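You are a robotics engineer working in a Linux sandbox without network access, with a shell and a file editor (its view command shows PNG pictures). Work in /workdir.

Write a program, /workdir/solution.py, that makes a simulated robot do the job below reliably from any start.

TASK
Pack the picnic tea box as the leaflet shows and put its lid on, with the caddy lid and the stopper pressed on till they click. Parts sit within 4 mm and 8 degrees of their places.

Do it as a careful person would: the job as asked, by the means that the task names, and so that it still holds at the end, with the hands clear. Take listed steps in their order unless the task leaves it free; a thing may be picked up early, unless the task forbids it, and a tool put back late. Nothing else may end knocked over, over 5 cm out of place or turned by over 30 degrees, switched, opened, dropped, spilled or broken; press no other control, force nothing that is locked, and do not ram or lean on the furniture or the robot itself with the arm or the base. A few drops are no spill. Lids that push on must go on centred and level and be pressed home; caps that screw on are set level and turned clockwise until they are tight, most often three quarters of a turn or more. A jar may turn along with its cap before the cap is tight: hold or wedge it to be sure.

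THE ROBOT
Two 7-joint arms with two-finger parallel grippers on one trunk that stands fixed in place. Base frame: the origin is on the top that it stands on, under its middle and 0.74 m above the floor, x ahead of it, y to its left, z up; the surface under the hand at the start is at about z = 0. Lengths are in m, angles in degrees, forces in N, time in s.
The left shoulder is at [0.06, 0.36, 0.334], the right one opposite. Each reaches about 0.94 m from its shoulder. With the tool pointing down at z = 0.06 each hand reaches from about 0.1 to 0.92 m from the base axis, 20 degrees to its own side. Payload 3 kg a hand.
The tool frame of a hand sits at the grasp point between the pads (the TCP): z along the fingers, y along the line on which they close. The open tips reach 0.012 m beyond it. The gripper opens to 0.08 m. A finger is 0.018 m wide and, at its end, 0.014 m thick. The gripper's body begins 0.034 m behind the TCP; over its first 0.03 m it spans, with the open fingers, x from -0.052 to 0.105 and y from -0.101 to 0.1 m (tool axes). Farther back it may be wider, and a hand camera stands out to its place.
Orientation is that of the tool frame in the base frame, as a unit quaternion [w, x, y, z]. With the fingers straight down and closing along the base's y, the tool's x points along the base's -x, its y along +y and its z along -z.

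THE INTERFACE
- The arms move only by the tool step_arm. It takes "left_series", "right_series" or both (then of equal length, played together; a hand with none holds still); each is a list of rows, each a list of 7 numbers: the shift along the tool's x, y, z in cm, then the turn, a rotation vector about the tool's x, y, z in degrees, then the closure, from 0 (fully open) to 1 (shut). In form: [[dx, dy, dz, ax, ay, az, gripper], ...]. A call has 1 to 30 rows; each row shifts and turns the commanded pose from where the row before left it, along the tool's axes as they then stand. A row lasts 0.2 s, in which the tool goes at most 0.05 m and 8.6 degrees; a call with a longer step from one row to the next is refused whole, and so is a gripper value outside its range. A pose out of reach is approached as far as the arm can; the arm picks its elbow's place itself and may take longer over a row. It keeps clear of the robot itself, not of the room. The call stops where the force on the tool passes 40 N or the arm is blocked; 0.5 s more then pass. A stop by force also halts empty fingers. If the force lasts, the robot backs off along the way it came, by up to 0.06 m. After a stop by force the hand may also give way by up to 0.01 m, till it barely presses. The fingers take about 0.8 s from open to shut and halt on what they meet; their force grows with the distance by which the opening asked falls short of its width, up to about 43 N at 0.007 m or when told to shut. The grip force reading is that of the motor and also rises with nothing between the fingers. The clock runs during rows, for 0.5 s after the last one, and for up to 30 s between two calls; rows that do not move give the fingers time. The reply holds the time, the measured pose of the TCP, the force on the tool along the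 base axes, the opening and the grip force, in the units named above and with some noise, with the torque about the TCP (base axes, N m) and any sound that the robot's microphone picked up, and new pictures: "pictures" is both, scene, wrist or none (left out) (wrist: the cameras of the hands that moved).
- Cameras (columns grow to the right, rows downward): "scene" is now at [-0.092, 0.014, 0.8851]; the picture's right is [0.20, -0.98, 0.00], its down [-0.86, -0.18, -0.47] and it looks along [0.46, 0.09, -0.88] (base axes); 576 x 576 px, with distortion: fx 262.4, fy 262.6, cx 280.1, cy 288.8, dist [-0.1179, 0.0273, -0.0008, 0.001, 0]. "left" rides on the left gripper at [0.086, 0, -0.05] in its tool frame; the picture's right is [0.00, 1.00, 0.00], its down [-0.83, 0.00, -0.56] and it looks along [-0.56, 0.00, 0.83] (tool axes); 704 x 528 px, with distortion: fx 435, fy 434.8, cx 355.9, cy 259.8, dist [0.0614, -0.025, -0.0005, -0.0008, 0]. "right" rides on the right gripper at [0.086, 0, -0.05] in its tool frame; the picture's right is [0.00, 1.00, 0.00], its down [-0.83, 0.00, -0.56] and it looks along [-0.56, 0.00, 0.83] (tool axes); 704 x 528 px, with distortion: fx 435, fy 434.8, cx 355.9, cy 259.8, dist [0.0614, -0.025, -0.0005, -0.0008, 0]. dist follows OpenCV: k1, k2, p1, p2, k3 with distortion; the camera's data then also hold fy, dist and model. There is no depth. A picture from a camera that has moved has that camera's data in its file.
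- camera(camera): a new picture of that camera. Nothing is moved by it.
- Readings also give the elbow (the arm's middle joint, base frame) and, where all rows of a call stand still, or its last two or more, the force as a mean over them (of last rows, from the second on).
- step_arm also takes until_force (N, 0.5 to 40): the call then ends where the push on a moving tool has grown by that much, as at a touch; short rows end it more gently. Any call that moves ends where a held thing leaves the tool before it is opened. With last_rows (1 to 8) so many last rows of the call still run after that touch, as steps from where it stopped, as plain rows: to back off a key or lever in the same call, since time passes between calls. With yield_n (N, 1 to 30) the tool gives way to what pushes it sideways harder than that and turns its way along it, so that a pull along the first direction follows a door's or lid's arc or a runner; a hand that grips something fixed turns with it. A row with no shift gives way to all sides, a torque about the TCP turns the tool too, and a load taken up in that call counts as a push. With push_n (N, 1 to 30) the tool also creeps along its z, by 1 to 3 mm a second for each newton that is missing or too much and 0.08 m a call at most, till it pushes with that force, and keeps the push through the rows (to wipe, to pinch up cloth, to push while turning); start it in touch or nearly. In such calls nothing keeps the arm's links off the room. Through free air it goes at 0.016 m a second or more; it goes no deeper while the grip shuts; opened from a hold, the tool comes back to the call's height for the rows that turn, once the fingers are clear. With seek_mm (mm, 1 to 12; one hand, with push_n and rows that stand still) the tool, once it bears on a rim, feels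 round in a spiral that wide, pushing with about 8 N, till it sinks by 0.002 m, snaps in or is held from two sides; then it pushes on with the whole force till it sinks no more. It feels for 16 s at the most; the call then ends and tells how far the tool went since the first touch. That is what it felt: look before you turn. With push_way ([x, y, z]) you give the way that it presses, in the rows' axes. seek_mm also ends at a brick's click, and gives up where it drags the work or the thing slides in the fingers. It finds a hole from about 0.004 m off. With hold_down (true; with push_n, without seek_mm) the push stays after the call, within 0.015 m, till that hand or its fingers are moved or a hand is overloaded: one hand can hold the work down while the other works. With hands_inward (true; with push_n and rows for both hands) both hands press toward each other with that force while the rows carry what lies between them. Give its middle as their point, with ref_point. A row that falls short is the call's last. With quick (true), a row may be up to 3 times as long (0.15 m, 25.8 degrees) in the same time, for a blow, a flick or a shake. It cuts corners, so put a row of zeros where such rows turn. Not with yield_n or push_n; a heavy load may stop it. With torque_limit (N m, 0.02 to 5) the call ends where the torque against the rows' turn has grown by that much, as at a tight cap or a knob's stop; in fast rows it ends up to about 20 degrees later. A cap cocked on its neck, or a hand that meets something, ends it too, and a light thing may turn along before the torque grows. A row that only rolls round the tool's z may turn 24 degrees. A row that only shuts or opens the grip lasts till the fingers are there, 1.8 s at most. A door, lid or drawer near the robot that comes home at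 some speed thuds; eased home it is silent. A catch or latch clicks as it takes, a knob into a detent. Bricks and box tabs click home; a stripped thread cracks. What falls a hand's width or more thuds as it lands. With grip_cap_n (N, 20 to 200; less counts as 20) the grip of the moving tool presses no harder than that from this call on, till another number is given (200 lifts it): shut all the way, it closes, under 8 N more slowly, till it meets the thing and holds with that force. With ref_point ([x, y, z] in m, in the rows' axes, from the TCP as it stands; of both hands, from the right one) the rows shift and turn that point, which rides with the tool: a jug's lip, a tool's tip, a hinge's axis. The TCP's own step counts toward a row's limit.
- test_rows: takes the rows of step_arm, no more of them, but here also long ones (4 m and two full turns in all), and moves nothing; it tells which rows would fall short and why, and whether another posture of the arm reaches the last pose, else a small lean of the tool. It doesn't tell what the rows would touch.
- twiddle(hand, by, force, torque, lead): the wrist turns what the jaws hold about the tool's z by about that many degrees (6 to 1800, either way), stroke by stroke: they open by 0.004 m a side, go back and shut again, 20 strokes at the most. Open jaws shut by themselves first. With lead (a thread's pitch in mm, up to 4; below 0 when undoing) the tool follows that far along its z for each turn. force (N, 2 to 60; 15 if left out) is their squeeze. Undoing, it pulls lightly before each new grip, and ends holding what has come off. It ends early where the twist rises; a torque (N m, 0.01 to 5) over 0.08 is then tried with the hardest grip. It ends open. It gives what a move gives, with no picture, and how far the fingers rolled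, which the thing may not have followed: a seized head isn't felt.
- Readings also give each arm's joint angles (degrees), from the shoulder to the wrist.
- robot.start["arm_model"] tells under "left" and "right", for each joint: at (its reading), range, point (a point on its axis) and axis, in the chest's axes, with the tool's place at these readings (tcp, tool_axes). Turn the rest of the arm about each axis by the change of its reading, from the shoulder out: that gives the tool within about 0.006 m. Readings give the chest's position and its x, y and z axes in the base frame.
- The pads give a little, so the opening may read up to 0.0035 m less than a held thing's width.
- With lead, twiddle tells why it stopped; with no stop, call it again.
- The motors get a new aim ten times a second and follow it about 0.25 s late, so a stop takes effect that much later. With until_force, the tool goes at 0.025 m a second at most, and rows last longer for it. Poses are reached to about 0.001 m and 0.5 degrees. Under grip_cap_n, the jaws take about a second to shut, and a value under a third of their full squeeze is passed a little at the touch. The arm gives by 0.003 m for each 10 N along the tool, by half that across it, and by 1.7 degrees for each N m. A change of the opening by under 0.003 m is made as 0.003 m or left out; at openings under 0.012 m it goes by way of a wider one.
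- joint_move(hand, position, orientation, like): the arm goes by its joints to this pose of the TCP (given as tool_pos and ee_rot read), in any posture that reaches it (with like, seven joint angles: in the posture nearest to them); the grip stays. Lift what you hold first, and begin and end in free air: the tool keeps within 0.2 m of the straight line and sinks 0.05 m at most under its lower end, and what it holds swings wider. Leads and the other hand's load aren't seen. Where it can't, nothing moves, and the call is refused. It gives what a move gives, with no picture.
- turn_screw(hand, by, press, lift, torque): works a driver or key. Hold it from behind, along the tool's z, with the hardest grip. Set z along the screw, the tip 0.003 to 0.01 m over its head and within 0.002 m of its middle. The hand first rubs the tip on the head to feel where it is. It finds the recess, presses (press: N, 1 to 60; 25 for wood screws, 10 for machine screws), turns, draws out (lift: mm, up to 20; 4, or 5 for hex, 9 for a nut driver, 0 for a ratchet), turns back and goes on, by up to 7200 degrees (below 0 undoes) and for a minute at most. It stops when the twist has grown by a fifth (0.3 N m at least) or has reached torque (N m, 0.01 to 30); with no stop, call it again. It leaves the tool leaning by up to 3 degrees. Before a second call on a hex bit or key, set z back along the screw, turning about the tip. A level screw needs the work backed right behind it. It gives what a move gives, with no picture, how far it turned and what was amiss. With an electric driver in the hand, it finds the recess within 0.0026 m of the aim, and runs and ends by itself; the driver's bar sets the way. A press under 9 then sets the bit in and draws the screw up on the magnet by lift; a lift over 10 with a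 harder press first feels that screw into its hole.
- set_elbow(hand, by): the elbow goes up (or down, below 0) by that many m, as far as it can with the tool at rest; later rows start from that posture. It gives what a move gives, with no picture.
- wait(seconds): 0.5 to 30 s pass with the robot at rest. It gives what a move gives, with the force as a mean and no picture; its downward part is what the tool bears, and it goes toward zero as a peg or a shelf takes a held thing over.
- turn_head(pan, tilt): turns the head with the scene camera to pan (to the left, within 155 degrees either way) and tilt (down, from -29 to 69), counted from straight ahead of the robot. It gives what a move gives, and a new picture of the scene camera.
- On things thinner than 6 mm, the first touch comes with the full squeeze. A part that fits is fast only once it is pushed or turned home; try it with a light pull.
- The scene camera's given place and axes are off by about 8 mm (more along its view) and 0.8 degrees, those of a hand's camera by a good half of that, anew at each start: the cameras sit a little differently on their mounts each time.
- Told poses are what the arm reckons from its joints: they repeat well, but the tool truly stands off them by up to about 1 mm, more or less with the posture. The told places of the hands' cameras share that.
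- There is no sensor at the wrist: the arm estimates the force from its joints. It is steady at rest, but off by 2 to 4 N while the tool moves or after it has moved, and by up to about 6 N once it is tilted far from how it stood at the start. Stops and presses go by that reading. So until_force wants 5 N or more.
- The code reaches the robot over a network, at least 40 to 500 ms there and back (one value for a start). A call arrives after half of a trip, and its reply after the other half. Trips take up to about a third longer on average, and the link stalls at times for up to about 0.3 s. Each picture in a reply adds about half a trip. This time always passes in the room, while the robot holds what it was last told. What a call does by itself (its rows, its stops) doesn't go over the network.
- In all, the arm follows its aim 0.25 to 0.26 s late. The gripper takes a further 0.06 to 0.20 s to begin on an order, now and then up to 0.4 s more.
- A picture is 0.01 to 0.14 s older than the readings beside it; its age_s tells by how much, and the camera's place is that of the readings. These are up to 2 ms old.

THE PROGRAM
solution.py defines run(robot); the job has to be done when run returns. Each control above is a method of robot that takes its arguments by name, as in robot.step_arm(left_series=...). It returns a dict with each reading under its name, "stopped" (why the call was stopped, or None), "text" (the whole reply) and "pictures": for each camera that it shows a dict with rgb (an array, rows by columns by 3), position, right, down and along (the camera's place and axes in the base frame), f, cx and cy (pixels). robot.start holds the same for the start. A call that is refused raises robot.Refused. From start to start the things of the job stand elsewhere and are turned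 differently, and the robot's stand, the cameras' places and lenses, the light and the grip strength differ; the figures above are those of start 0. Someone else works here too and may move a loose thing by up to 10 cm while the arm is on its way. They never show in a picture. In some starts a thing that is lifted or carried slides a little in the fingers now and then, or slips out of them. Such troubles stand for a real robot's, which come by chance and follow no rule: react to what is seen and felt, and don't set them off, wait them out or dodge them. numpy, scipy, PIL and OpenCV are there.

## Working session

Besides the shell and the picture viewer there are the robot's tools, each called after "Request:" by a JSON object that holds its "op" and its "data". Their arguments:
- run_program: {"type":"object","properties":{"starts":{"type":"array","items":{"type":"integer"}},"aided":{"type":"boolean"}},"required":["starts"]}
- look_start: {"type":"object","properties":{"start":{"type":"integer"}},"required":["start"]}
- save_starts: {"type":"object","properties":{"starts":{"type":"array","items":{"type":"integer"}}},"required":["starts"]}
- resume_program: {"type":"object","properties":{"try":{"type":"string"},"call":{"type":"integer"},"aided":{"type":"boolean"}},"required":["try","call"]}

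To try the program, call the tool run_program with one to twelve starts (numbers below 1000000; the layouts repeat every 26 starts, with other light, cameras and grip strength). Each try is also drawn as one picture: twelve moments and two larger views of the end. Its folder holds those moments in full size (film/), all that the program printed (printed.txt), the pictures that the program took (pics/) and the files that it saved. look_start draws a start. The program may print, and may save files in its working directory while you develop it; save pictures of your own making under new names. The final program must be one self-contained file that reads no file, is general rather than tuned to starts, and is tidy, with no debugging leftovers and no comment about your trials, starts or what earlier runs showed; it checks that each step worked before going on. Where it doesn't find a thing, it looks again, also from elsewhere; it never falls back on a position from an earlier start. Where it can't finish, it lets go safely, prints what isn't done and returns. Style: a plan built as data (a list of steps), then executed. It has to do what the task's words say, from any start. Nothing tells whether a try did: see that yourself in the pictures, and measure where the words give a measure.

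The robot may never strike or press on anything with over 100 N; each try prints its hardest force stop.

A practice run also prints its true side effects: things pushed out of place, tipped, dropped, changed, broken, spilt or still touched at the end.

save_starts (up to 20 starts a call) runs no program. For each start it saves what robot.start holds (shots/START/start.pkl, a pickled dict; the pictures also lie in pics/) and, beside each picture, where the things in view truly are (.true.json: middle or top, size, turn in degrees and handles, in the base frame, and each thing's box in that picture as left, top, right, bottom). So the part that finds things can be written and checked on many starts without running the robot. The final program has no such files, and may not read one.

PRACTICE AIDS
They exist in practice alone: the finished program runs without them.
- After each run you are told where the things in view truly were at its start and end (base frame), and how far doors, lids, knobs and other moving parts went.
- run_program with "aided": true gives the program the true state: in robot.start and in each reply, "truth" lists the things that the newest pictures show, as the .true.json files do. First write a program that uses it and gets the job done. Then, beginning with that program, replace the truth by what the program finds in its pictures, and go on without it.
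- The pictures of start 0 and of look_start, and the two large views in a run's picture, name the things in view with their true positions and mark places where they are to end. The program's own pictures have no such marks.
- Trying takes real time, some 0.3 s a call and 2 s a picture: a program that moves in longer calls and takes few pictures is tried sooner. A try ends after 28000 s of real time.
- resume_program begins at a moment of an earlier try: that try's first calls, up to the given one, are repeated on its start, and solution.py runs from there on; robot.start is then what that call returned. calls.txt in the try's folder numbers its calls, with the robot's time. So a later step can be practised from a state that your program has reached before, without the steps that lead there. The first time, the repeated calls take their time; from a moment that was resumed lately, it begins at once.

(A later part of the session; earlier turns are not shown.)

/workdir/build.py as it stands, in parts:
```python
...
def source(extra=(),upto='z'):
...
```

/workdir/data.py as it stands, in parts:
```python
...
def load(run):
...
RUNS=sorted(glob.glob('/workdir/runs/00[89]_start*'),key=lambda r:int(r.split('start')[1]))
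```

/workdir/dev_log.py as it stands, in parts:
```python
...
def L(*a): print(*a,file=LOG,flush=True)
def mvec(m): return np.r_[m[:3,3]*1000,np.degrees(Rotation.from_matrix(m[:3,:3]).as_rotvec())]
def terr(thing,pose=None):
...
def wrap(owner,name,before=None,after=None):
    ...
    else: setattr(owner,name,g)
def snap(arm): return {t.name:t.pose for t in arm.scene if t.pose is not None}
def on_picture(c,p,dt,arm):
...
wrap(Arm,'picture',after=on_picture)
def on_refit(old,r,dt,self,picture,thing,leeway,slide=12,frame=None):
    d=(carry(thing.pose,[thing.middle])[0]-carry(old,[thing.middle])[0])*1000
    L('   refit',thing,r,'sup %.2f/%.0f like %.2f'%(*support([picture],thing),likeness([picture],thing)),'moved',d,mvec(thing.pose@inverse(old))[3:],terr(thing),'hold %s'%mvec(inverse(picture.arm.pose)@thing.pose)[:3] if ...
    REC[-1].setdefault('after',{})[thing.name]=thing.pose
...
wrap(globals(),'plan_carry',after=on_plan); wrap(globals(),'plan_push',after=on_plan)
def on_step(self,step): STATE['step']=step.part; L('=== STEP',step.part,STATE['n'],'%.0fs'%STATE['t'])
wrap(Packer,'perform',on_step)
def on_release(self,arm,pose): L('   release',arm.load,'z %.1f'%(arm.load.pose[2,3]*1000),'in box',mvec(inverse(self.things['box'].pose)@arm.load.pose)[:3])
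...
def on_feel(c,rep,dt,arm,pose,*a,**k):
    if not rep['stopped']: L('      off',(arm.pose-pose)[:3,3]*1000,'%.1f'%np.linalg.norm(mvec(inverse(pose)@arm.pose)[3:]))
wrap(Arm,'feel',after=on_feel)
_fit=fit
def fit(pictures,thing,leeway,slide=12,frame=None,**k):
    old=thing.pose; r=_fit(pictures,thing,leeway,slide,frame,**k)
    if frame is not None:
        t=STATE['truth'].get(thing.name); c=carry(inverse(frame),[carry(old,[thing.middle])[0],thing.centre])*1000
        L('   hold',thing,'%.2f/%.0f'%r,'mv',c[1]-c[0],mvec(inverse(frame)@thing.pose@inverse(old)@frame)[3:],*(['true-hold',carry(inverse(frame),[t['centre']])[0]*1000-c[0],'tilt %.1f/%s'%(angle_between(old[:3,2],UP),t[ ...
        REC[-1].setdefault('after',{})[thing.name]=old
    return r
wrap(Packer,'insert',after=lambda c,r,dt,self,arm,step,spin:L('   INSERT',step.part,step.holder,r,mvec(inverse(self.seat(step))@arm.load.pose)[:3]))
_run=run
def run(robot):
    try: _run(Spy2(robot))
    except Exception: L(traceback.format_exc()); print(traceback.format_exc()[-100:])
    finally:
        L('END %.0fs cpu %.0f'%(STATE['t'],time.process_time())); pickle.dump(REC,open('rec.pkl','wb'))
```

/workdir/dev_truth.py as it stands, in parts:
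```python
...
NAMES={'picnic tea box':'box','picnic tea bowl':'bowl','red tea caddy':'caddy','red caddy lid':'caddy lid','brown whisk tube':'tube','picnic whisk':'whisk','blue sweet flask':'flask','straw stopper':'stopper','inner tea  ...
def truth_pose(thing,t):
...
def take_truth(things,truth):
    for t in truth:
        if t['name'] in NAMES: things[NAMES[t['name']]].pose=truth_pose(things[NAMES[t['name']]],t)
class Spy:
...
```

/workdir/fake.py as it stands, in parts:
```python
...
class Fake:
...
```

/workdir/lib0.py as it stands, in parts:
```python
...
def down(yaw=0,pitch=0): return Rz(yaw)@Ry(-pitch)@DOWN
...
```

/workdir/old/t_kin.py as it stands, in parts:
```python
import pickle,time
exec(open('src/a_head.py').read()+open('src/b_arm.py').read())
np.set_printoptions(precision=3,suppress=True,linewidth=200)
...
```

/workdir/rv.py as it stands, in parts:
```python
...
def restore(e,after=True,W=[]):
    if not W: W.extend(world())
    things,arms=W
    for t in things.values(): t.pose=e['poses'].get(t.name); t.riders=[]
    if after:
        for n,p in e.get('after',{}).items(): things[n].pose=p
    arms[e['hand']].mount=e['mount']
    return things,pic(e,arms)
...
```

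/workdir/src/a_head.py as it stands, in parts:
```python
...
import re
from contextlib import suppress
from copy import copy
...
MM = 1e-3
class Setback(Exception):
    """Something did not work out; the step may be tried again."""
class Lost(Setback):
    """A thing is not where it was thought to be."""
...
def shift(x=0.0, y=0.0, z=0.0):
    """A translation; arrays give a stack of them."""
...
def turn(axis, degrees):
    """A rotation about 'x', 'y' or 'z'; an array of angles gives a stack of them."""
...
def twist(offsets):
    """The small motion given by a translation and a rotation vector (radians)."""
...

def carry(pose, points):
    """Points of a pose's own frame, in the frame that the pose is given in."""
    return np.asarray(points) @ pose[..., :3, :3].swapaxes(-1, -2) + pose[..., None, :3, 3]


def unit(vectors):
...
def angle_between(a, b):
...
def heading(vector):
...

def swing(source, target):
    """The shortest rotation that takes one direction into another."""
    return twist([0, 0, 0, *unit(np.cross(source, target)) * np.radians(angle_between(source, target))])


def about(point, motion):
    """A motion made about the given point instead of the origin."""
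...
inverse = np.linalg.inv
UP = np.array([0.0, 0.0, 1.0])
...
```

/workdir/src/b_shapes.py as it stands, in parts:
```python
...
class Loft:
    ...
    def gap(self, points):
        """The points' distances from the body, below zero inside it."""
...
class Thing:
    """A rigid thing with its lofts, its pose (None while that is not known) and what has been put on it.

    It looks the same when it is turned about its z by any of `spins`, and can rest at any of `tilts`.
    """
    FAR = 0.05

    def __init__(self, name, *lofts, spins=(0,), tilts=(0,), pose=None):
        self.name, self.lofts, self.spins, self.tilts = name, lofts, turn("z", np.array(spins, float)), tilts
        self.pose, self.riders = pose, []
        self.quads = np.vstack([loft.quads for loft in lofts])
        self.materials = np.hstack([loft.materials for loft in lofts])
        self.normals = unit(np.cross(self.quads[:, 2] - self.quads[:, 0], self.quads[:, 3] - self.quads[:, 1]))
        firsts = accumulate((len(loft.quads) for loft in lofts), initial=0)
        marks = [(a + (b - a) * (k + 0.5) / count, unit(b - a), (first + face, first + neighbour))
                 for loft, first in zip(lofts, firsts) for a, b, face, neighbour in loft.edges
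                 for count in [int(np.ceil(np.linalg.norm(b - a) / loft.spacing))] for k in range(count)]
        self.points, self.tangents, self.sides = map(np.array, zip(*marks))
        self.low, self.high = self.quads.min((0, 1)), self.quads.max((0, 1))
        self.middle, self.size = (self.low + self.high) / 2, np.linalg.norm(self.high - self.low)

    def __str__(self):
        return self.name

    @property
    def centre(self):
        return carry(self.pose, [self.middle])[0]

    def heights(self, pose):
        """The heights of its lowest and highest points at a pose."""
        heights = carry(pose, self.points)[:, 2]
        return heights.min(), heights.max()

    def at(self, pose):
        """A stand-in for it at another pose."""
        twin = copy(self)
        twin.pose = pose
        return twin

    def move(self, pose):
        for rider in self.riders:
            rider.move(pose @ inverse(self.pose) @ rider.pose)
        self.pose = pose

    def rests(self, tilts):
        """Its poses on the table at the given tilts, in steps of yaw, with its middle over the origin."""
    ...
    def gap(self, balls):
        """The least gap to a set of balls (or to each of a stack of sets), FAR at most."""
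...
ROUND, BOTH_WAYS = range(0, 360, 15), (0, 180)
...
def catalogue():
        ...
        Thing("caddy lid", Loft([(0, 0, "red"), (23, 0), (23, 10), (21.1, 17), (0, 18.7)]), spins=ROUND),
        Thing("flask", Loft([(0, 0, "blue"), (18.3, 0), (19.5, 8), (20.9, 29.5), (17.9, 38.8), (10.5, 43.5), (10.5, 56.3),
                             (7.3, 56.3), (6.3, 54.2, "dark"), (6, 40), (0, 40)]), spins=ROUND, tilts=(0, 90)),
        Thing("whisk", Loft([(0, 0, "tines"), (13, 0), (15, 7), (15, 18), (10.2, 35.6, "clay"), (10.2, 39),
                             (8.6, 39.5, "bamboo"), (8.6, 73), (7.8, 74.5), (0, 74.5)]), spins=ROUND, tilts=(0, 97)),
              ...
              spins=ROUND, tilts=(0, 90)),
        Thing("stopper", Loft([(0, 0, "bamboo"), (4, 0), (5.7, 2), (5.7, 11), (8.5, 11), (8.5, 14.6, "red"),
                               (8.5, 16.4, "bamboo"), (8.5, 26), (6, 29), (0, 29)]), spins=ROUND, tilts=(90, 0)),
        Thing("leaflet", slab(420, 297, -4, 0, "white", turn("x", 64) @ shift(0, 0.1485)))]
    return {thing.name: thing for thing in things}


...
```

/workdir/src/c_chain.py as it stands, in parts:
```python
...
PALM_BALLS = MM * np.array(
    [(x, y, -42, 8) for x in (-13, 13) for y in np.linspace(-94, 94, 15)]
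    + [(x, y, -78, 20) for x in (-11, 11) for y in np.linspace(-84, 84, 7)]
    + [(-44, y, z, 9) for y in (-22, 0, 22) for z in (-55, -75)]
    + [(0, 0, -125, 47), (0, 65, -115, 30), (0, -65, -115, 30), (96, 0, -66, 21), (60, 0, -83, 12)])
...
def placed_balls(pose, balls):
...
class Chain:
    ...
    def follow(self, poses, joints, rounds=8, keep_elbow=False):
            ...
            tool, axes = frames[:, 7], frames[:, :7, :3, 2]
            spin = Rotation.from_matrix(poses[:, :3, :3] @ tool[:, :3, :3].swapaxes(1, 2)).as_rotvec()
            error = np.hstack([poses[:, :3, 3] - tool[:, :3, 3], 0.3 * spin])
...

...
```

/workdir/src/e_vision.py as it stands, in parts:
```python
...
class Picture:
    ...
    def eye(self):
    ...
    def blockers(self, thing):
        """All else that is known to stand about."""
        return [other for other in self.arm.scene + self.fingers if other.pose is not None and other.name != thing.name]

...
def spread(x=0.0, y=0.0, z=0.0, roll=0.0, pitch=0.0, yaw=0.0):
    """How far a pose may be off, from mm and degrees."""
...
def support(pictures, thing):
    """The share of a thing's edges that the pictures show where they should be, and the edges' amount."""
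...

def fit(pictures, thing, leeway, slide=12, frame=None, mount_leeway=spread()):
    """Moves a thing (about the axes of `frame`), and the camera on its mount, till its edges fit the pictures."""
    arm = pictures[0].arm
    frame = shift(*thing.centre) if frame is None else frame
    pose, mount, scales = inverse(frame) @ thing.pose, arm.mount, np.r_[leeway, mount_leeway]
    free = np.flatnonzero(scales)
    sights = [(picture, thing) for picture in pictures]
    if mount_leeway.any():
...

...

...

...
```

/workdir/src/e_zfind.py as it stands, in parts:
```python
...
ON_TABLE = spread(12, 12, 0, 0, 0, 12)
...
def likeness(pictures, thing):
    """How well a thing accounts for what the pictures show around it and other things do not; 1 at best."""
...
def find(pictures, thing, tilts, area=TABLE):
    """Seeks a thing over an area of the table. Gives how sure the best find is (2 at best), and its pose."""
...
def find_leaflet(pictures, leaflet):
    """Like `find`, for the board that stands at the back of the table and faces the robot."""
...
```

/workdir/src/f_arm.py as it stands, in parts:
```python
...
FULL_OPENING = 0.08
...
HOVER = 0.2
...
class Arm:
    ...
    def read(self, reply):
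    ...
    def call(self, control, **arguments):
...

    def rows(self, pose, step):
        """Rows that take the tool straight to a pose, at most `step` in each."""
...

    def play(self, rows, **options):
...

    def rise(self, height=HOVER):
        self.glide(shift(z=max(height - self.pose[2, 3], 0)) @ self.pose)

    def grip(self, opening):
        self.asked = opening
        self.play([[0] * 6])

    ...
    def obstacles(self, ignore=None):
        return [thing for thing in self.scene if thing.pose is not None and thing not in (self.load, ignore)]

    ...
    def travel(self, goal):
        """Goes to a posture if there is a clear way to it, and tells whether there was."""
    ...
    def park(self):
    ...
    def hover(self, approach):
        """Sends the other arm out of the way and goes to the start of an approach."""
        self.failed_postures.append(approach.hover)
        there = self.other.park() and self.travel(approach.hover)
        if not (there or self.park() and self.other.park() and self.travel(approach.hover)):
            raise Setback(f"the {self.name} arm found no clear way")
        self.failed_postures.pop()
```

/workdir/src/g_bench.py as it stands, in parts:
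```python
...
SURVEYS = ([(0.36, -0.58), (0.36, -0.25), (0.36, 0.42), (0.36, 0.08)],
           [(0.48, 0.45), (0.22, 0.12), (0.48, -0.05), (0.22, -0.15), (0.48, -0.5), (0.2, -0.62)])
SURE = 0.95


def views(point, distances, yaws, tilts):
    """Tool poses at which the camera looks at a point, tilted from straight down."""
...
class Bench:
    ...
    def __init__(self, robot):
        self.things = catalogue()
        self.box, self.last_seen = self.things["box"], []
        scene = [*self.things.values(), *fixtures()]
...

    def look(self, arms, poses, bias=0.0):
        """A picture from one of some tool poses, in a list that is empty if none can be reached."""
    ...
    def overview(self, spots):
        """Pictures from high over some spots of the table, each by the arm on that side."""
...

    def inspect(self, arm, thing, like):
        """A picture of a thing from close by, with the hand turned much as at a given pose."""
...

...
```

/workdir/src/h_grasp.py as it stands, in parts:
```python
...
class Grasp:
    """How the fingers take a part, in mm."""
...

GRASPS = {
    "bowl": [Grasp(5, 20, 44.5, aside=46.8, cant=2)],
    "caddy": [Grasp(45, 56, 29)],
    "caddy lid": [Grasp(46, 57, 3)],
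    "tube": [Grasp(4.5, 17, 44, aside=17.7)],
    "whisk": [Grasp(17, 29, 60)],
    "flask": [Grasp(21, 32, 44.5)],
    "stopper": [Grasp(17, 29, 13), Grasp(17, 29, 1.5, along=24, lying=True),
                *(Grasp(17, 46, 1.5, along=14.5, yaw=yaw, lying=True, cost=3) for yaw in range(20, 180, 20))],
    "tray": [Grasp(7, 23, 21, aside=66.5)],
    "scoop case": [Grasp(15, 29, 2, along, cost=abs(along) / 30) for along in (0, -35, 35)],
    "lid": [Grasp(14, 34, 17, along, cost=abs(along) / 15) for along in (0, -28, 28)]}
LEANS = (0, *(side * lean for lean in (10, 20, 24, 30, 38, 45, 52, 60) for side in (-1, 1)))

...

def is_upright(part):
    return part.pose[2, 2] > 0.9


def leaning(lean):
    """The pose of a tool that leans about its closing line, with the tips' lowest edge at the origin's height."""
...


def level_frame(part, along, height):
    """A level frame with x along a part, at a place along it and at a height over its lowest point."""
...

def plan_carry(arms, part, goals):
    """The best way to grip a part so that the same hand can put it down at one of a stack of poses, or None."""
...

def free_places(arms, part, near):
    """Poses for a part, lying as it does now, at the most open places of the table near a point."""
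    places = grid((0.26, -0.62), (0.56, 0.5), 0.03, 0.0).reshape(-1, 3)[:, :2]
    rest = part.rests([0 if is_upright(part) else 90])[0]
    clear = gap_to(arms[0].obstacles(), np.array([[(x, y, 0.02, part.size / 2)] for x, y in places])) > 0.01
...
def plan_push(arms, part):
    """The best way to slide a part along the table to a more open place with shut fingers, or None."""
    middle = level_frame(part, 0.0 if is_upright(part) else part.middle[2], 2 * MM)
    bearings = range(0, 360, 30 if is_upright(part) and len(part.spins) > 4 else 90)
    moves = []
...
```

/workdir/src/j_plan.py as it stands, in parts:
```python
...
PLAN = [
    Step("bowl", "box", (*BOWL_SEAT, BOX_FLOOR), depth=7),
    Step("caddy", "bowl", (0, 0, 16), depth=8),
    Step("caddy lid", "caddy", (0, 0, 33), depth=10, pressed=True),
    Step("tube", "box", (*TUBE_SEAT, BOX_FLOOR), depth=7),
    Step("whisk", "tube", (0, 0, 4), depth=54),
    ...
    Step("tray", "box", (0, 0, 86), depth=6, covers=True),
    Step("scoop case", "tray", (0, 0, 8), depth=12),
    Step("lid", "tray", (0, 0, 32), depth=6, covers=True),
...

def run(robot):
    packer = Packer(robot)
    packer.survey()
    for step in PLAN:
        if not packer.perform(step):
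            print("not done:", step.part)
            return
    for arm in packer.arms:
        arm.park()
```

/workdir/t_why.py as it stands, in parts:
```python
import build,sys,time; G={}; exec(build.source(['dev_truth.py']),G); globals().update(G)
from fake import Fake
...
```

```bash
cd /workdir; mkdir -p bak/v12 && cp src/*.py dev_*.py bak/v12/; python - <<'E'
def sub(p,*pairs):
    s=open(p).read()
    for a,b in pairs:
        assert s.count(a)==1,(p,a,s.count(a)); s=s.replace(a,b)
    open(p,'w').write(s)
sub('src/b_shapes.py',
('''"""A rigid thing with its lofts, its pose (None while that is not known) and what has been put on it.
''','''"""A rigid thing with its lofts, its pose (the last one, while it is not known) and what rides on it.
'''),
('''        self.pose, self.riders = pose, []
''','''        self.pose, self.known = pose, pose is not None
        self.holder, self.riders = None, []
'''),
('''    def move(self, pose):
        for rider in self.riders:
            rider.move(pose @ inverse(self.pose) @ rider.pose)
        self.pose = pose
''','''    def move(self, pose, known=True):
        for rider in self.riders:
            rider.move(pose @ inverse(self.pose) @ rider.pose, known)
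        self.pose, self.known = pose, known

    def ride(self, holder):
        """From now on it moves with a holder, or with none."""
        if self.holder:
            self.holder.riders.remove(self)
        if holder:
            holder.riders.append(self)
        self.holder = holder
'''),
('spins=ROUND, tilts=(90, 0))','spins=ROUND, tilts=(90,))'))
sub('src/e_vision.py',('if other.pose is not None and other.name','if other.known and other.name'),
('def fit(pictures, thing, leeway, slide=12, frame=None, mount_leeway=spread()):\n    """Moves a thing (about the axes of `frame`), and','def fit(pictures, thing, leeway, slide=12, mount_leeway=spread()):\n    """Moves a thing, and'),
('''    arm = pictures[0].arm
    frame = shift(*thing.centre) if frame is None else frame
''','''    arm, frame = pictures[0].arm, shift(*thing.centre)
'''))
s=open('src/f_arm.py').read()
a=s.index('    def rows(self, pose, step)'); b=s.index('    def rise(')
s=s[:a]+'''    def play(self, poses, **options):
        """Takes the tool through a stack of poses, one for each row."""
        ways = inverse(np.array([self.pose, *poses[:-1]])) @ poses
        closure = np.full(len(poses), np.clip(1 - self.asked / FULL_OPENING, 0, 1))
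        rows = np.column_stack([100 * ways[:, :3, 3], np.degrees(rotation_vector(ways)), closure])
        return self.call(self.robot.step_arm, **{f"{self.name}_series": rows.tolist()}, **options)

    def feel(self, pose, step, **options):
        """Goes straight toward a pose, at most `step` in a row, and tells whether it was stopped."""
        for _ in range(12):
            way = inverse(self.pose) @ pose
            offsets = np.r_[way[:3, 3], rotation_vector(way)]
            count = int(np.ceil(max(np.linalg.norm(offsets[:3]) / step, np.linalg.norm(offsets[3:]) / 0.09, 1)))
            poses = np.array([self.pose @ twist(offsets * (k + 1) / count) for k in range(min(count, 30))])
            stopped = bool(self.play(poses, **options)["stopped"])
            if stopped or count <= 30:
                break
        return stopped

    def glide(self, pose, step=0.02, **options):
        """Goes straight to a pose, through free air."""
        for _ in range(2):
            stopped = self.feel(pose, step, **options)
            if np.linalg.norm((self.pose - pose)[:3, 3]) < 3 * MM:
                return
            if stopped:
                break
        raise Setback(f"the {self.name} hand fell short")

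    def bear_down(self, goal, force, step):
        """Goes down toward a pose till it pushes with a force, and takes the push off again."""
        if not self.feel(goal, step, until_force=force):
            self.feel(shift(z=self.pose[2, 3] - goal[2, 3]) @ self.pose, 0.005)

    def jiggle(self, radius):
        """Circles out and in again with a light push, so that the load finds its opening."""
        phase = np.pi * np.arange(1, 31) / 30
        circles = radius * np.sin(phase) * np.exp(8j * phase)
        sinking = shift(circles.real, circles.imag, -np.minimum(2 * phase, 1.2 + 0.5 * phase) * MM)
        turning = about(self.load.centre, turn("z", radius / MM / 4 * np.sin(5 * phase)))
        self.play(sinking @ turning @ self.pose, until_force=16)

'''+s[b:]
s=s.replace('self.play([[0] * 6])','self.play(self.pose[None])').replace('if thing.pose is not None and thing not in','if thing.known and thing not in')
s=s.replace('''        self.failed_postures.append(approach.hover)
        there = self.other.park() and self.travel(approach.hover)
        if not (there or self.park() and self.other.park() and self.travel(approach.hover)):
            raise Setback(f"the {self.name} arm found no clear way")
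        self.failed_postures.pop()
''','''        with self.trying(approach):
            there = self.other.park() and self.travel(approach.hover)
            if not (there or self.park() and self.other.park() and self.travel(approach.hover)):
                raise Setback(f"the {self.name} arm found no clear way")

    @contextmanager
    def trying(self, approach):
        """Has later plans avoid an approach that ends in a setback of its own making."""
        try:
            yield
        except Setback as setback:
            if not isinstance(setback, Lost):
                self.failed_postures.append(approach.hover)
            raise
''')
open('src/f_arm.py','w').write(s)
sub('src/a_head.py',('from contextlib import suppress','from collections import Counter\nfrom contextlib import contextmanager, suppress'),
('''def carry(pose, points):''','''def rotation_vector(pose):
    return Rotation.from_matrix(pose[..., :3, :3]).as_rotvec()


def carry(pose, points):'''),
('''def swing(source, target):
    """The shortest rotation that takes one direction into another."""
    return twist([0, 0, 0, *unit(np.cross(source, target)) * np.radians(angle_between(source, target))])


''',''))
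sub('src/c_chain.py',('Rotation.from_matrix(poses[:, :3, :3] @ tool[:, :3, :3].swapaxes(1, 2)).as_rotvec()','rotation_vector(poses[:, :3, :3] @ tool[:, :3, :3].swapaxes(1, 2))'))

s=open('src/g_bench.py').read()
s=s.replace('self.box, self.last_seen = self.things["box"], []','self.box = self.things["box"]')
a=s.index('    def inspect(')
s=s[:a]+'''    def inspect(self, thing, arm=None, like=None):
        """A picture of a thing from close by; if it can be, by a given arm with its hand turned like a given pose."""
        poses = views(thing.centre, thing.size / 2 + np.array([0.17, 0.23]), range(0, 360, 20), (12, 28))
        bias = -10 * poses[:, 2, 3]
        if like is not None:
            bias -= angle_between(poses[:, :3, :2].swapaxes(1, 2), like[:3, :2].T).sum(1) / 60
        pictures = arm and self.look([arm], poses, bias) or self.look(self.arms, poses, bias)
        if not pictures:
            raise Setback(f"no hand can look at the {thing}")
        return pictures[0]

    def calibrate(self, arm, pictures):
        """Finds how a camera sits on its mount, from views of the box from three sides."""
        box = self.box
        pictures = [picture for picture in pictures if picture.arm is arm]
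        for side in (-90, 0, 100):
            poses = views(box.centre, (0.29, 0.36), side + np.arange(-40, 41, 20), (24, 12, 36))
            usual = views(box.centre, [0.29], [side], [24])
            pictures += self.look([arm], poses, -8 * np.linalg.norm((poses - usual)[:, :3, 3], axis=1))
        for slide in (56, 12, 4):
            share, _ = fit(pictures, box, spread(15, 15, 0, 0, 0, 3), slide, spread(8, 8, 10, 1, 1, 1))
            box.move(max(box.pose @ turn("z", BOTH_WAYS), key=lambda pose: support(pictures, box.at(pose))[0]))
        if share < 0.65:
            arm.mount = np.eye(4)
            raise Setback(f"the {arm.name} camera's pictures do not fit the box")

    def accept(self, thing, sureness, pose):
        thing.move(pose if sureness > SURE else thing.pose, known=sureness > SURE)
        return thing.known

    def survey(self):
        """Calibrates both cameras and finds all things."""
        box, leaflet, pictures = self.box, self.things["leaflet"], []
        for arm in self.arms:
            arm.rise(0.42)
        for spots in SURVEYS:
            pictures += self.overview(spots)
            if all([self.accept(leaflet, *find_leaflet(pictures, leaflet)),
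                    self.accept(box, *max((find([picture], box, [0]) for picture in pictures), key=itemgetter(0)))]):
                break
        else:
            raise Setback("the box and its leaflet were not both found")
        for arm in self.arms:
            self.calibrate(arm, pictures)
        self.accept(leaflet, *find_leaflet(pictures, leaflet))
        for thing in self.missing():
            self.accept(thing, *find(pictures, thing, thing.tilts[:1]))
        self.search(SURVEYS[1:], pictures)

    def missing(self):
        return [thing for thing in self.things.values() if not thing.known and not thing.holder]

    def search(self, surveys, pictures=()):
        """Looks from one set of spots after another till nothing is missing; each find gets a closer look."""
        pictures = list(pictures)
        for spots in surveys:
            if self.missing():
                pictures += self.overview(spots)
            for thing in self.missing():
                if self.accept(thing, *find(pictures, thing, thing.tilts)):
                    with suppress(Setback):
                        pictures.append(self.inspect(thing))
                        self.accept(thing, *find(pictures[-1:], thing, thing.tilts, thing.centre[:2] + NEARBY))
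        if self.missing():
            raise Setback(f"not found: {', '.join(map(str, self.missing()))}")

    def refit(self, picture, thing, leeway=ON_TABLE):
        """Corrects a thing's pose by a picture. Tells whether it showed there; None if it is out of view."""
        twin = thing.at(thing.pose)
        if support([picture], twin)[1] < 12:
            return None
        share, _ = fit([picture], twin, leeway)
        shown = bool(share > 0.5 or share + likeness([picture], twin) > 0.8)
        if shown:
            thing.move(twin.pose)
        return shown
'''
s=s.replace('SURE = 0.95\n','SURE = 0.95\nNEARBY = np.array([[-0.02], [0.02]])\n')
open('src/g_bench.py','w').write(s)

s=open('src/h_grasp.py').read()
a=s.index('GRASPS = {'); b=s.index('LEANS =')
s=s[:a]+'''GRASPS = {
    "bowl": [Grasp(5, 20, 44.5, aside=46.8, cant=2)],
    "caddy": [Grasp(45.5, 56, 29), Grasp(45.5, 60, 12, along=24, lying=True)],
    "caddy lid": [Grasp(46, 57, 3)],
    "tube": [Grasp(4.5, 17, 44, aside=17.7), Grasp(40, 56, 9, along=36, lying=True)],
    "whisk": [Grasp(17, 29, 60), Grasp(17, 32, 1.5, along=60, lying=True)],
    "flask": [Grasp(21, 32, 44.5), Grasp(41, 56, 9, along=26, lying=True)],
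    "stopper": [Grasp(17, 29, 13), Grasp(17, 29, 1.5, along=24, lying=True),
                *(Grasp(17, 46, 1.5, along=14.5, yaw=yaw, lying=True, cost=3) for yaw in range(20, 180, 20))],
    "tray": [Grasp(7, 23, 21, aside=66.5)],
    "scoop case": [Grasp(15, 29, 2, along, cost=abs(along) / 30) for along in (0, -35, 35)],
    "lid": [Grasp(13, 34, 17, along, cost=abs(along) / 15) for along in (0, -28, 28)]}
'''+s[b:]
a=s.index('def level_frame'); b=s.index('def plan_carry')
s=s[:a]+'''def grasp_frame(part, along, height):
    """A frame with x along a part and z up, at a place along it and at a height over its underside."""
    if is_upright(part):
        return part.pose @ shift(along, 0, height)
    x, y, _ = carry(part.pose, [along * UP])[0]
    return shift(x, y, part.heights(part.pose)[0] + height) @ turn("z", heading(part.pose[:3, 2]))


def holds(part):
    """All ways to grip a part as it lies, the cheapest first: cost, grasp and tool pose in the part's frame."""
    ways = []
    for grasp in GRASPS[part.name]:
        if grasp.lying != is_upright(part):
            under = grasp_frame(part, grasp.along * MM, grasp.tips * MM) @ shift(0, grasp.aside * MM) @ turn("x", -grasp.cant)
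            for lean, flip in product(LEANS, BOTH_WAYS if grasp.aside or grasp.along else (0,)):
                tool = under @ turn("z", grasp.yaw + flip) @ leaning(lean)
                if part.gap(placed_balls(tool, PALM_BALLS)) > 2 * MM:
                    ways.append((grasp.cost + abs(lean) / 15, grasp, inverse(part.pose) @ tool))
    return sorted(ways, key=itemgetter(0))


'''+s[b:]
s=s.replace('level_frame(','grasp_frame(')
s=s.replace('''def free_places(arms, part, near):
    """Poses for a part, lying as it does now, at the most open places of the table near a point."""''','''def free_places(arms, part, tilt, near):
    """Poses for a part, resting at a tilt, at the most open places of the table near a point."""''')
s=s.replace('part.rests([0 if is_upright(part) else 90])[0]','part.rests([tilt])[0]')
open('src/h_grasp.py','w').write(s)
E
cat > src/i_skills.py <<'E'


# ---------------------------------------------------------------- handling the parts

@dataclass
class Step:
    """Puts a part on a seat of its holder (x, y, z; mm), into which it goes by `depth` (mm)."""
    part: str
    holder: str
    seat: tuple
    depth: float
    pressed: bool = False       # till it clicks
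    covers: bool = False        # the part hides its holder from the hand's camera
    by_way_of: "Step" = None    # where it is stood up first if it lies on its side


ON_SEAT = spread(3, 3, 0, 0, 0, 1)
ASKEW = spread(5, 5, 2, 2, 2, 2)
TOUCH, PRESSES = 6, (14, 22, 30)
GIVE = 0.3 * MM  # of the arm, for each newton


class Packer(Bench):
    """Carries out the steps of a plan."""

    def __init__(self, robot, plan):
        super().__init__(robot)
        self.steps = {step.part: step for step in plan}
        self.stand = self.things["stand"]
        self.reseated = Counter()

    def seat(self, step):
        return self.things[step.holder].pose @ shift(*np.array(step.seat) * MM)

    # -- picking up

    def close_in(self, part, move, opening):
        """Looks at a part from high, makes sure from low that it is still there and brings the fingers down."""
        arm, planned = move.approach.arm, part.centre
        mark = part.holder or part
        camera_low = (part.pose @ move.tool)[2, 0] < -0.25
        for first_look in (True, False):
            picture = self.inspect(mark, arm, part.pose @ move.tool) if camera_low else None
            arm.hover(move.approach)
            arm.grip(opening)
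            if not self.refit(picture or arm.picture(), mark) or np.linalg.norm(part.centre - planned) > 0.012:
                raise Lost(part, f"the {part} is not where it was")
            goal = part.pose @ move.tool
            arm.glide(shift(z=part.heights(part.pose)[1] + 0.03 - goal[2, 3]) @ goal, until_force=None)
            if not first_look or self.is_still_there(arm.picture(), mark):
                break
            arm.rise()
        arm.glide(goal, 0.005, until_force=8)

    @staticmethod
    def is_still_there(picture, thing):
        twin = thing.at(thing.pose)
        share, amount = fit([picture], twin, ON_TABLE)
        return amount < 12 or share > 0.3 and np.linalg.norm(twin.centre - thing.centre) < 3 * MM

    def take(self, part, move):
        arm = move.approach.arm
        with arm.trying(move.approach):
            self.close_in(part, move, move.grasp.opening * MM)
        miss = (inverse(arm.pose) @ part.pose @ move.tool)[:3, 3] * [1, 0, 1]  # The fingers centre it along y.
        arm.grip(0.0)
        if not -4.5 < arm.opening / MM - move.grasp.width < 3 + 12 * bool(move.grasp.yaw):
            raise Lost(part, f"the fingers missed the {part}")
        part.ride(None)
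        arm.load, arm.hold, arm.grasp, arm.origin = part, shift(*miss) @ inverse(move.tool), move.grasp, part.pose
        arm.glide(shift(z=0.012) @ arm.pose, 0.004)
        arm.rise()

    def push(self, part, move):
        arm = move.approach.arm
        with arm.trying(move.approach):
            self.close_in(part, move, 0.0)
            arm.glide(shift(*move.push) @ arm.pose, 0.005, until_force=10)
        part.move(shift(*move.push - 0.008 * unit(move.push)) @ part.pose)
        arm.glide(shift(*-0.005 * unit(move.push)) @ arm.pose)
        arm.rise()

    # -- putting down

    def check_holder(self, picture, holder):
        """Corrects where a holder is: one that stands in the box is seen together with it."""
        inside = holder.holder and not self.steps[holder.name].covers
        outer = self.box if inside else holder
        if self.refit(picture, outer) is False:
            raise Lost(outer, f"the {outer} is not where it was")
        if inside and holder.name != "bowl":
            self.refit(picture, holder, ON_SEAT)

    def bring(self, arm, goals):
        """Carries the load over one of a stack of poses and tells which."""
        approach = arm.approach(goals @ inverse(arm.hold), arm.grasp.opening * MM, least=-2 * MM)
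        if not approach:
            raise Setback(f"the {arm.load} cannot be put down as it is held")
        arm.hover(approach)
        return approach.choice

    def lower(self, arm, pose, depth):
        """Lowers the load straight toward a pose, the last of the way slowly, till it bears."""
        goal = pose @ inverse(arm.hold)
        arm.glide(shift(z=arm.pose[2, 3] - goal[2, 3]) @ goal)
        if not arm.feel(shift(z=depth + 0.015) @ goal, 0.005, until_force=8):
            arm.bear_down(shift(z=-0.005) @ goal, TOUCH, 1.5 * MM)

    def let_go(self, arm, pose):
        """Opens the fingers and leaves the load to settle at a pose."""
        arm.load.move(pose)
        arm.load = None
        arm.grip(arm.grasp.opening * MM)
        arm.glide(shift(z=0.02) @ arm.pose, 0.005)
        arm.rise()

    def set_down(self, arm, goals):
        """Puts the load down at one of a stack of poses."""
        goal = goals[self.bring(arm, goals)]
        self.lower(arm, goal, 0.0)
        self.let_go(arm, goal)

    def insert(self, arm, step, seat):
        """Lowers the load into its seat, jiggles it if it stands too high, and tells whether it is in."""
        def height():
            return (arm.load.pose[2, 3] - seat[2, 3]) / MM

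        self.lower(arm, seat, step.depth * MM)
        for radius in (2.5 * MM, 4 * MM):
            if 2 + 2 * step.pressed < height() < step.depth + 10:
                arm.jiggle(radius)
                arm.bear_down(shift(z=-(height() + 5) * MM) @ arm.pose, TOUCH, 1.5 * MM)
        if not step.pressed:
            return height() < 15
        if height() < step.depth - 2:
            for force in PRESSES:
                if not arm.heard_click:
                    arm.bear_down(shift(z=-3 * MM - force * GIVE) @ arm.pose, force, MM)
        return arm.heard_click

    def put(self, arm, step):
        """Brings the load over its seat, lines it up by eye, puts it in and lets go."""
        part, holder = arm.load, self.things[step.holder]
        spin = part.spins[self.bring(arm, self.seat(step) @ part.spins)]
        arm.heard_click = False
        for _ in range(1 if step.covers else 3):
            if not step.covers:
                self.check_holder(arm.picture(), holder)
            if self.insert(arm, step, self.seat(step) @ spin):
                break
            arm.rise()
        else:
            raise Setback(f"the {part} does not go into its place")
        if step.pressed:  # The holder now moves with the part, and is slid to the middle of its own seat.
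            slide = shift(*(self.seat(self.steps[holder.name]) - holder.pose)[:2, 3])
            arm.feel(slide @ arm.pose, MM, until_force=8)
            holder.move(slide @ holder.pose)
        self.let_go(arm, self.seat(step) @ spin)
        if step.pressed or holder is self.stand:
            part.ride(holder)
        else:
            self.examine(step, arm)

    def examine(self, step, arm=None):
        """Looks at a part's seat and notes whether the part sits there, lies askew on it or is not there."""
        part, holder = self.things[step.part], self.things[step.holder]
        seat = min(self.seat(step) @ part.spins, key=lambda pose: angle_between(pose[:3, 0], part.pose[:3, 0]))
        part.move(seat)
        picture = self.inspect(part, arm, arm and arm.pose)
        if not step.covers:
            before = self.box.pose
            self.refit(picture, self.box)
            seat = self.box.pose @ inverse(before) @ seat
        twin = part.at(seat)
        if fit([picture], twin, ASKEW * ([1] * 5 + [len(part.spins) < 4]), 30)[0] < 0.4:
            raise Lost(part, f"the {part} is not in its place")
        offsets = carry(twin.pose, part.points) - carry(seat, part.points)
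        off = np.ptp(offsets[:, 2]) if step.covers else np.linalg.norm(offsets[:, :2], axis=1).max()
        if step.pressed or off > 3.5 * MM and self.reseated[part] < 2:
            self.reseated[part] += 1
            part.move(twin.pose)
            raise Setback(f"the {part} does not sit properly")
        part.move(seat)
        self.refit(picture, part, ON_SEAT)
        part.ride(holder)

    # -- whole steps

    def undone(self):
        return [step for step in self.steps.values() if self.things[step.part].holder is not self.things[step.holder]]

    def advance(self, step):
        """Does the next thing that a step calls for: puts the part in, or else makes that possible."""
        part = self.things[step.part]
        if step.by_way_of and not is_upright(part):
            step = step.by_way_of
        seat, holder = self.seat(step), self.things[step.holder]
        in_the_way = step.covers and part.heights(part.pose)[0] > 0.03
        if not in_the_way and (move := plan_carry(self.arms, part, seat @ part.spins)):
            if step.covers:
                self.check_holder(self.inspect(holder, move.approach.arm, move.end), holder)
            self.take(part, move)
            return self.put(move.approach.arm, step)
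        for tilt in part.tilts[:1] if is_upright(part) else part.tilts:
            places = free_places(self.arms, part, tilt, seat[:3, 3])
            if move := plan_carry(self.arms, part, places):
                self.take(part, move)
                return self.set_down(move.approach.arm, places)
        if move := plan_push(self.arms, part):
            return self.push(part, move)
        for arm in self.arms:
            arm.failed_postures.clear()
        raise Lost(part, f"no hand can get at the {part}")

    def free_hands(self):
        """Gets both hands up and empty."""
        for arm in self.arms:
            if arm.pose[2, 3] < HOVER - 0.01:
                if not arm.load:
                    arm.grip(max(arm.asked, arm.opening + 0.012))
                arm.rise()
            if arm.load:
                self.set_down(arm, arm.origin[None])

    def find_again(self, thing):
        """Seeks a lost thing on its seat if it was last near that, then where it last was, then all over the table."""
        step, spot = self.steps.get(thing.name), thing.centre[:2]
        if step and np.linalg.norm(self.seat(step)[:2, 3] - spot) < 0.05:
            try:
                return self.examine(step)
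            except Lost:
                thing.move(thing.pose, known=False)
        self.search([[spot], *SURVEYS])

    def work(self):
        """Works on the first step that is not done, again and again, till all are or one has had its tries."""
        tries = Counter()
        while (steps := self.undone()) and tries[steps[0].part] < 12:
            tries[steps[0].part] += 1
            try:
                self.free_hands()
                if self.missing():
                    self.find_again(self.missing()[0])
                if steps == self.undone():
                    self.advance(steps[0])
            except Setback as setback:
                self.note(setback)

    def note(self, setback):
        print(setback)
        if isinstance(setback, Lost):
            setback.thing.ride(None)
            setback.thing.move(setback.thing.pose, known=False)

    def stand_clear(self):
        """Lets go of anything still held, on whatever is below it if need be, and takes the arms away."""
        with suppress(Setback):
            self.free_hands()
        for arm in self.arms:
            with suppress(Setback):
                if arm.load:
                    arm.bear_down(shift(z=-arm.pose[2, 3]) @ arm.pose, TOUCH, 0.004)
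                    self.let_go(arm, arm.load.pose)
                arm.park()
E
sed -i 's/, until_force=None)/)/' src/i_skills.py
python - <<'E'
s=open('/workdir/src/j_plan.py').read()
s=s.replace('(0, 0, 33), depth=10','(0, 0, 33.5), depth=9').replace('(0, 0, 8), depth=12','(0, 0, 10), depth=10').replace('(0, 0, 16), depth=8','(0, 0, 15.5), depth=8')
s=s[:s.index('def run')]+'''def run(robot):
    packer = Packer(robot, PLAN)
    try:
        packer.survey()
        packer.work()
    except Setback as setback:
        print(setback)
    finally:
        packer.stand_clear()
    for step in packer.undone():
        print(f"not done: putting the {step.part} in its place")
'''
open('/workdir/src/j_plan.py','w').write(s)
E
cat fake.py | head -50
```

```text
import pickle,json,glob,numpy as np,sys,os
from scipy.spatial.transform import Rotation
class Fake:
    class Refused(Exception): pass
    def __init__(s,i,G):
        s.start=pickle.load(open(f'/workdir/shots/{i}/start.pkl','rb')); s.G=G
        T={}
        for f in glob.glob(f'/workdir/shots/{i}/pics/*.true.json'):
            for t in json.load(open(f))['things']: T[t['name']]=t
        s.start['truth']=list(T.values()); s.st=dict(s.start); s.n=0
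        s.ch={h:G['Chain'](s.start['arm_model'][h],s.start['chest position']) for h in ('left','right')}
    def set(s,h,q):
        T=s.ch[h].tool(q); s.st[h+'_joint angles']=s.ch[h].readings(q); s.st[h+'_tool_pos']=T[:3,3]; s.st[h+'_ee_rot']=np.roll(Rotation.from_matrix(T[:3,:3]).as_quat(),1)
        return dict(s.st)
    def joint_move(s,hand,position,orientation,like): s.n+=1; return s.set(hand,s.ch[hand].joints(np.array(like)))
    def wait(s,seconds): return dict(s.st)
    def camera(s,camera): return dict(s.st)
    def step_arm(s,**k): return dict(s.st)
if __name__=='__main__':
    os.chdir('/workdir/tmp'); G={}; exec(open('/workdir/solution.py').read(),G)
    for i in map(int,sys.argv[1:]):
        r=Fake(i,G); G['run'](r); print(i,r.n); print(open('log.txt').read())
```

```bash
cd /workdir; cat > ed.py <<'E'
def sub(p,*pairs):
    s=open('/workdir/'+p).read()
    for a,b in pairs:
        assert s.count(a)==1,(p,a,s.count(a)); s=s.replace(a,b)
    open('/workdir/'+p,'w').write(s)
def between(p,a,b,new):
    s=open('/workdir/'+p).read(); i=s.index(a); j=s.index(b,i) if b else len(s)
    open('/workdir/'+p,'w').write(s[:i]+new+s[j:])
E
python - <<'E'
from ed import *
import re
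sub('src/b_shapes.py',('''    def heights(self, pose):''','''    @property
    def upright(self):
        return self.pose[2, 2] > 0.9

    @property
    def spins_freely(self):
        return self.upright and len(self.spins) == len(ROUND)

    def heights(self, pose):'''))
sub('src/e_vision.py',('''    free = np.flatnonzero(scales)
''','''    scales[5] *= not thing.spins_freely
    free = np.flatnonzero(scales)
'''))
between('src/h_grasp.py','def is_upright','def leaning','')
for p in ('src/h_grasp.py','src/i_skills.py'):
    s=open(p).read().replace('is_upright(part) and len(part.spins) > 4','part.spins_freely').replace('is_upright(part)','part.upright'); open(p,'w').write(s)
between('src/i_skills.py','''        if step.pressed:  # The holder''','        offsets = carry','''        if step.pressed:  # The holder now moves with the part, and is slid to the middle of its own seat.
            slide = shift(*(self.seat(self.steps[holder.name]) - holder.pose)[:2, 3])
            arm.feel(slide @ arm.pose, MM, until_force=8)
            holder.move(slide @ holder.pose)
        if step.pressed or holder is self.stand:
            part.ride(holder)
        self.let_go(arm, self.seat(step) @ spin)
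        if not part.holder:
            self.examine(step, arm)

    def examine(self, step, arm=None):
        """Looks at a part's seat and notes whether the part sits there, lies askew on it or is not there."""
        part, holder = self.things[step.part], self.things[step.holder]
        spin = min(part.spins, key=lambda spin: angle_between((self.seat(step) @ spin)[:3, 0], part.pose[:3, 0]))
        part.move(self.seat(step) @ spin)
        picture = self.inspect(part, arm, arm and arm.pose)
        if not step.covers:
            self.check_holder(picture, holder)
        seat = self.seat(step) @ spin
        twin = part.at(seat)
        if fit([picture], twin, ASKEW, 30)[0] < 0.4:
            raise Lost(part, f"the {part} is not in its place")
''')
between('src/i_skills.py','    def find_again','    def note','''    def find_again(self, thing):
        """Seeks a lost thing on its seat if it was last near that, then where it last was, then all over the table."""
        step, spots = self.steps.get(thing.name), [] if thing.pose is None else [thing.centre[:2]]
        if step and spots and np.linalg.norm(self.seat(step)[:2, 3] - spots[0]) < 0.05:
            try:
                return self.examine(step)
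            except Lost:
                thing.move(thing.pose, known=False)
        if not self.search([thing], [spots, *SURVEYS]):
            raise Setback(f"the {thing} is nowhere to be seen")

    def work(self):
        """Works on the first step that is not done, again and again, till all are or one has had its tries."""
        tries = Counter()
        while (steps := self.undone()) and tries[steps[0].part] < 12:
            step = steps[0]
            tries[step.part] += 1
            try:
                self.free_hands()
                for name in ("box", step.part, (step.by_way_of or step).holder):
                    if not self.things[name].known:
                        self.find_again(self.things[name])
                if step in self.undone():
                    self.advance(step)
            except Setback as setback:
                self.note(setback)

''')
between('src/g_bench.py','        for thing in self.missing():\n            self.accept','    def refit','''        others = [thing for thing in self.things.values() if not thing.known]
        for thing in others:
            self.accept(thing, *find(pictures, thing, thing.tilts[:1]))
        self.search(others, SURVEYS[1:], pictures)

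    def search(self, things, surveys, pictures=()):
        """Looks from one set of spots after another till the things are found, and tells whether they are.

        Each find has to stand a closer look.
        """
        pictures = list(pictures)
        for spots in surveys:
            missing = [thing for thing in things if not thing.known]
            pictures += self.overview(spots) if missing else []
            for thing in missing:
                if pictures and self.accept(thing, *find(pictures, thing, thing.tilts)):
                    with suppress(Setback):
                        pictures.append(self.inspect(thing))
                        self.accept(thing, *find(pictures[-1:], thing, thing.tilts, thing.centre[:2] + NEARBY))
        return all(thing.known for thing in things)

''')
# dev tools
sub('dev_truth.py',("things[NAMES[t['name']]].pose=truth_pose(things[NAMES[t['name']]],t)","things[NAMES[t['name']]].move(truth_pose(things[NAMES[t['name']]],t))"))
sub('rv.py',("t.pose=e['poses'].get(t.name); t.riders=[]","t.riders=[]; t.move(e['poses'].get(t.name),t.name in e['poses'])"),("things[n].pose=p","things[n].move(p)"))
sub('dev_log.py',("for t in arm.scene if t.pose is not None}","for t in arm.scene if t.known}"),
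("def on_refit(old,r,dt,self,picture,thing,leeway,slide=12,frame=None):","def on_refit(old,r,dt,self,picture,thing,leeway=None):"),
(",terr(thing),'hold %s'%mvec(inverse(picture.arm.pose)@thing.pose)[:3] if frame is not None else '')",",terr(thing))"),
("'like %.2f'%likeness" if 0 else "'sup %.2f/%.0f like %.2f'%(*support([picture],thing),likeness([picture],thing)),'moved',d,mvec(thing.pose@inverse(old))[3:]","'%.2f/%.0f'%support([picture],thing),'mv',d[:2]"),
("def on_step(self,step): STATE['step']=step.part; L('=== STEP',step.part,STATE['n'],'%.0fs'%STATE['t'])\nwrap(Packer,'perform',on_step)","def on_step(self,step): STATE['step']=step.part; L('=== STEP',step.part,STATE['n'],'%.0fs'%STATE['t'])\nwrap(Packer,'advance',on_step)"),
("    if not rep['stopped']: L('      off'","    if not rep and np.abs((arm.pose-pose)[:3,3]).max()>0.002: L('      off'"))
between('dev_log.py','_fit=fit','_run=run','''_fit=fit
def fit(pictures,thing,leeway,*a,**k):
    old=thing.pose; r=_fit(pictures,thing,leeway,*a,**k)
    if leeway is ASKEW:
        o=(carry(thing.pose,thing.points)-carry(old,thing.points))*1000
        L('   EXAMINE',thing,'%.2f/%.0f'%r,'xy %.1f dz %.1f'%(np.linalg.norm(o[:,:2],axis=1).max(),np.ptp(o[:,2])),'seat',terr(thing,old))
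        REC[-1]['examine']=(thing.name,old); REC[-1].setdefault('after',{})[thing.name]=thing.pose
    return r
_still=Packer.is_still_there
def still(picture,thing):
    r=_still(picture,thing); L('   still',thing,r,'%.2f/%.0f'%support([picture],thing)); return r
Packer.is_still_there=staticmethod(still)
def H(self,arm,seat): return mvec(inverse(seat)@arm.load.pose)[:3]
wrap(Packer,'lower',after=lambda c,r,dt,self,arm,pose,depth:L('   LOWER',arm.load,H(self,arm,pose)))
wrap(Arm,'jiggle',lambda arm,r:arm.pose,lambda c,r,dt,arm,radius:L('   JIGGLE',(arm.pose-c)[:3,3]*1000))
wrap(Packer,'insert',after=lambda c,r,dt,self,arm,step,seat:L('   INSERT',step.part,step.holder,r,H(self,arm,seat)))
''')
sub('dev_log.py',("        L('END %.0fs","        T=STATE['truth']; B=T.get('box')\n        L('END %.0fs"))
E
cat > t_plan.py <<'E'
import build,sys,time; G={}; exec(build.source(['dev_truth.py']),G); globals().update(G)
from fake import Fake
from data import *
np.set_printoptions(precision=2,suppress=True,linewidth=220)
STANDS=pickle.load(open('tmp/stands.pkl','rb'))
def layout(i):
    r=Fake(i,G); p=Packer(r,PLAN); T=p.things; take_truth(T,r.start['truth'])
    if i<24:
        for e in load(RUNS[i])[:10][::-1]: take_truth(T,e['truth'])
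        for n,pose in STANDS[i].items(): T[n].move(pose)
    else: T['stand'].move(shift(0.4,-0.6))
    return p,T
def simulate(p,T,steps):
    line=''
    for step in steps:
        part=T[step.part]; line+=' |'
        if part.pose is None: line+=' %s ?'%step.part[:5]; part.move(p.seat(step)); continue
        say=lambda m:'%s%.0f'%(m.approach.arm.name[0],angle_between((part.pose@m.tool)[:3,2],-UP))
        for k in range(5):
            m=plan_carry(p.arms,part,p.seat(step)@part.spins)
            if m: line+=' '+say(m); break
            for tilt in part.tilts[:1] if part.upright else part.tilts:
                goals=free_places(p.arms,part,tilt,p.seat(step)[:3,3]); m=plan_carry(p.arms,part,goals)
                if m: break
            if m:
                line+=' MOVE%d'%tilt+say(m); part.pose=m.end@inverse(m.tool); continue
            m=plan_push(p.arms,part)
            if m: line+=' PUSH'+say(m)+str((m.push[:2]*100).round().astype(int)); part.pose=shift(*m.push*0.9)@part.pose; continue
            line+=' '+step.part.upper()+'!!!!'+str(part.centre[:2]); break
        else: line+=' LOOP!!!!'
        part.pose=p.seat(step)
    return line
STEPS=PLAN[:6]+[PLAN[6].by_way_of]+PLAN[6:]
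if __name__=='__main__':
  for i in map(int,sys.argv[1:]):
    t=time.time(); print('%2d'%i,simulate(*layout(i),STEPS),round(time.time()-t),flush=True)
E
export OMP_NUM_THREADS=1; (python t_plan.py $(seq 0 2 25) > tmp/o1 2>&1 &  python t_plan.py $(seq 1 2 25) > tmp/o2 2>&1; wait); cat tmp/o1 tmp/o2 | sort -n
```

```text
 0  | r2 | l0 | r0 | r0 | r0 | l10 | l30 | r10 | l0 | PUSHr10[-4  1] r0 | l38 20
 1  | l2 | r0 | r0 | l0 | l0 | l0 | r24 | r10 | l0 | r0 | LID!!!![0.13 0.18] 30
 2  | r2 | r0 | l0 | r0 | l0 | l0 | STOPPER!!!![0.5  0.09] | l0 | l0 | r0 | l30 12
 3  | l2 | r0 | MOVE0r38 l0 | l0 | l0 | l0 | MOVE90r0 r24 | r10 | l0 | r30 | r10 18
 4  | l2 | r0 | l0 | l0 | l10 | l10 | MOVE90r10 r24 | l0 | l0 | l0 | l30 14
 5  | l2 | r10 | r10 | l0 | r20 | l10 | MOVE90r0 r24 | r0 | l0 | r0 | r0 13
 6  | l2 | l0 | l0 | r0 | l0 | r0 | r24 | l0 | l0 | r24 | l38 13
 7  | l2 | r10 | MOVE0r45 r10 | l10 | r0 | r0 | r24 | r0 | l0 | r0 | l0 14
 8  | r2 | l10 | r0 | r0 | r0 | r10 | r24 | r0 | l0 | PUSHr10[4 1] r0 | l30 13
 9  | l2 | l0 | l0 | l0 | r20 | r0 | r24 | r0 | l0 | r10 | r0 10
10  | l2 | r0 | MOVE0r45 l0 | l0 | l20 | l0 | r24 | r0 | l0 | r0 | r0 13
11  | l2 | l0 | r0 | l0 | r24 | r0 | r24 | r10 | r0 | MOVE0r52 l0 | r0 17
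12  | l2 | l0 | l0 | r0 | l0 | l0 | r24 | l10 | l0 | PUSHr24[ -4 -10] l0 | r0 13
13  | l2 | r0 | r0 | l0 | l0 | MOVE0r38 r0 | MOVE90r0 r24 | r0 | l0 | r0 | r0 14
14  | l2 | r10 | CADDY LID!!!![ 0.19 -0.29] | r0 | r0 | MOVE0r45 r0 | MOVE90r30 MOVE90r0 r24 | r0 | l0 | r0 | l0 24
15  | l2 | r0 | r0 | l10 | l0 | r0 | MOVE90r10 r24 | r0 | l0 | r0 | r0 12
16  | r2 | l10 | r0 | r0 | l20 | r10 | l24 | r10 | r0 | r0 | l45 15
17  | l2 | MOVE0l20 l0 | l0 | r0 | l0 | r0 | r24 | l0 | l0 | r0 | r0 12
18  | r2 | r0 | r10 | l0 | l30 | r0 | MOVE90r0 r24 | l0 | l0 | r0 | r0 15
19  | MOVE0l24 l2 | r0 | l0 | l0 | r0 | MOVE0r38 l0 | r24 | r0 | l0 | r0 | r0 21
20  | l2 | r0 | MOVE0r52 r0 | l0 | l0 | l0 | r24 | r10 | l0 | l0 | r0 11
21  | MOVE0r30 r2 | r10 | r0 | l10 | l0 | MOVE0r20 MOVE0r0 l0 | r24 | r20 | l0 | r10 | r0 32
22  | r2 | r0 | MOVE0r52 r0 | r0 | r0 | r0 | MOVE90l0 r24 | r0 | l0 | l0 | l38 17
23  | l2 | r0 | r24 | l0 | r0 | MOVE0r60 l0 | r24 | r0 | l0 | r0 | r0 12
24  | r2 | l10 | l0 | r0 | l0 | l10 | r24 | r0 | l0 | r0 | l30 15
25  | l2 | l0 | r20 | r0 | r0 | MOVE0l20 r0 | r24 | r0 | l0 | l10 | l45 17
```

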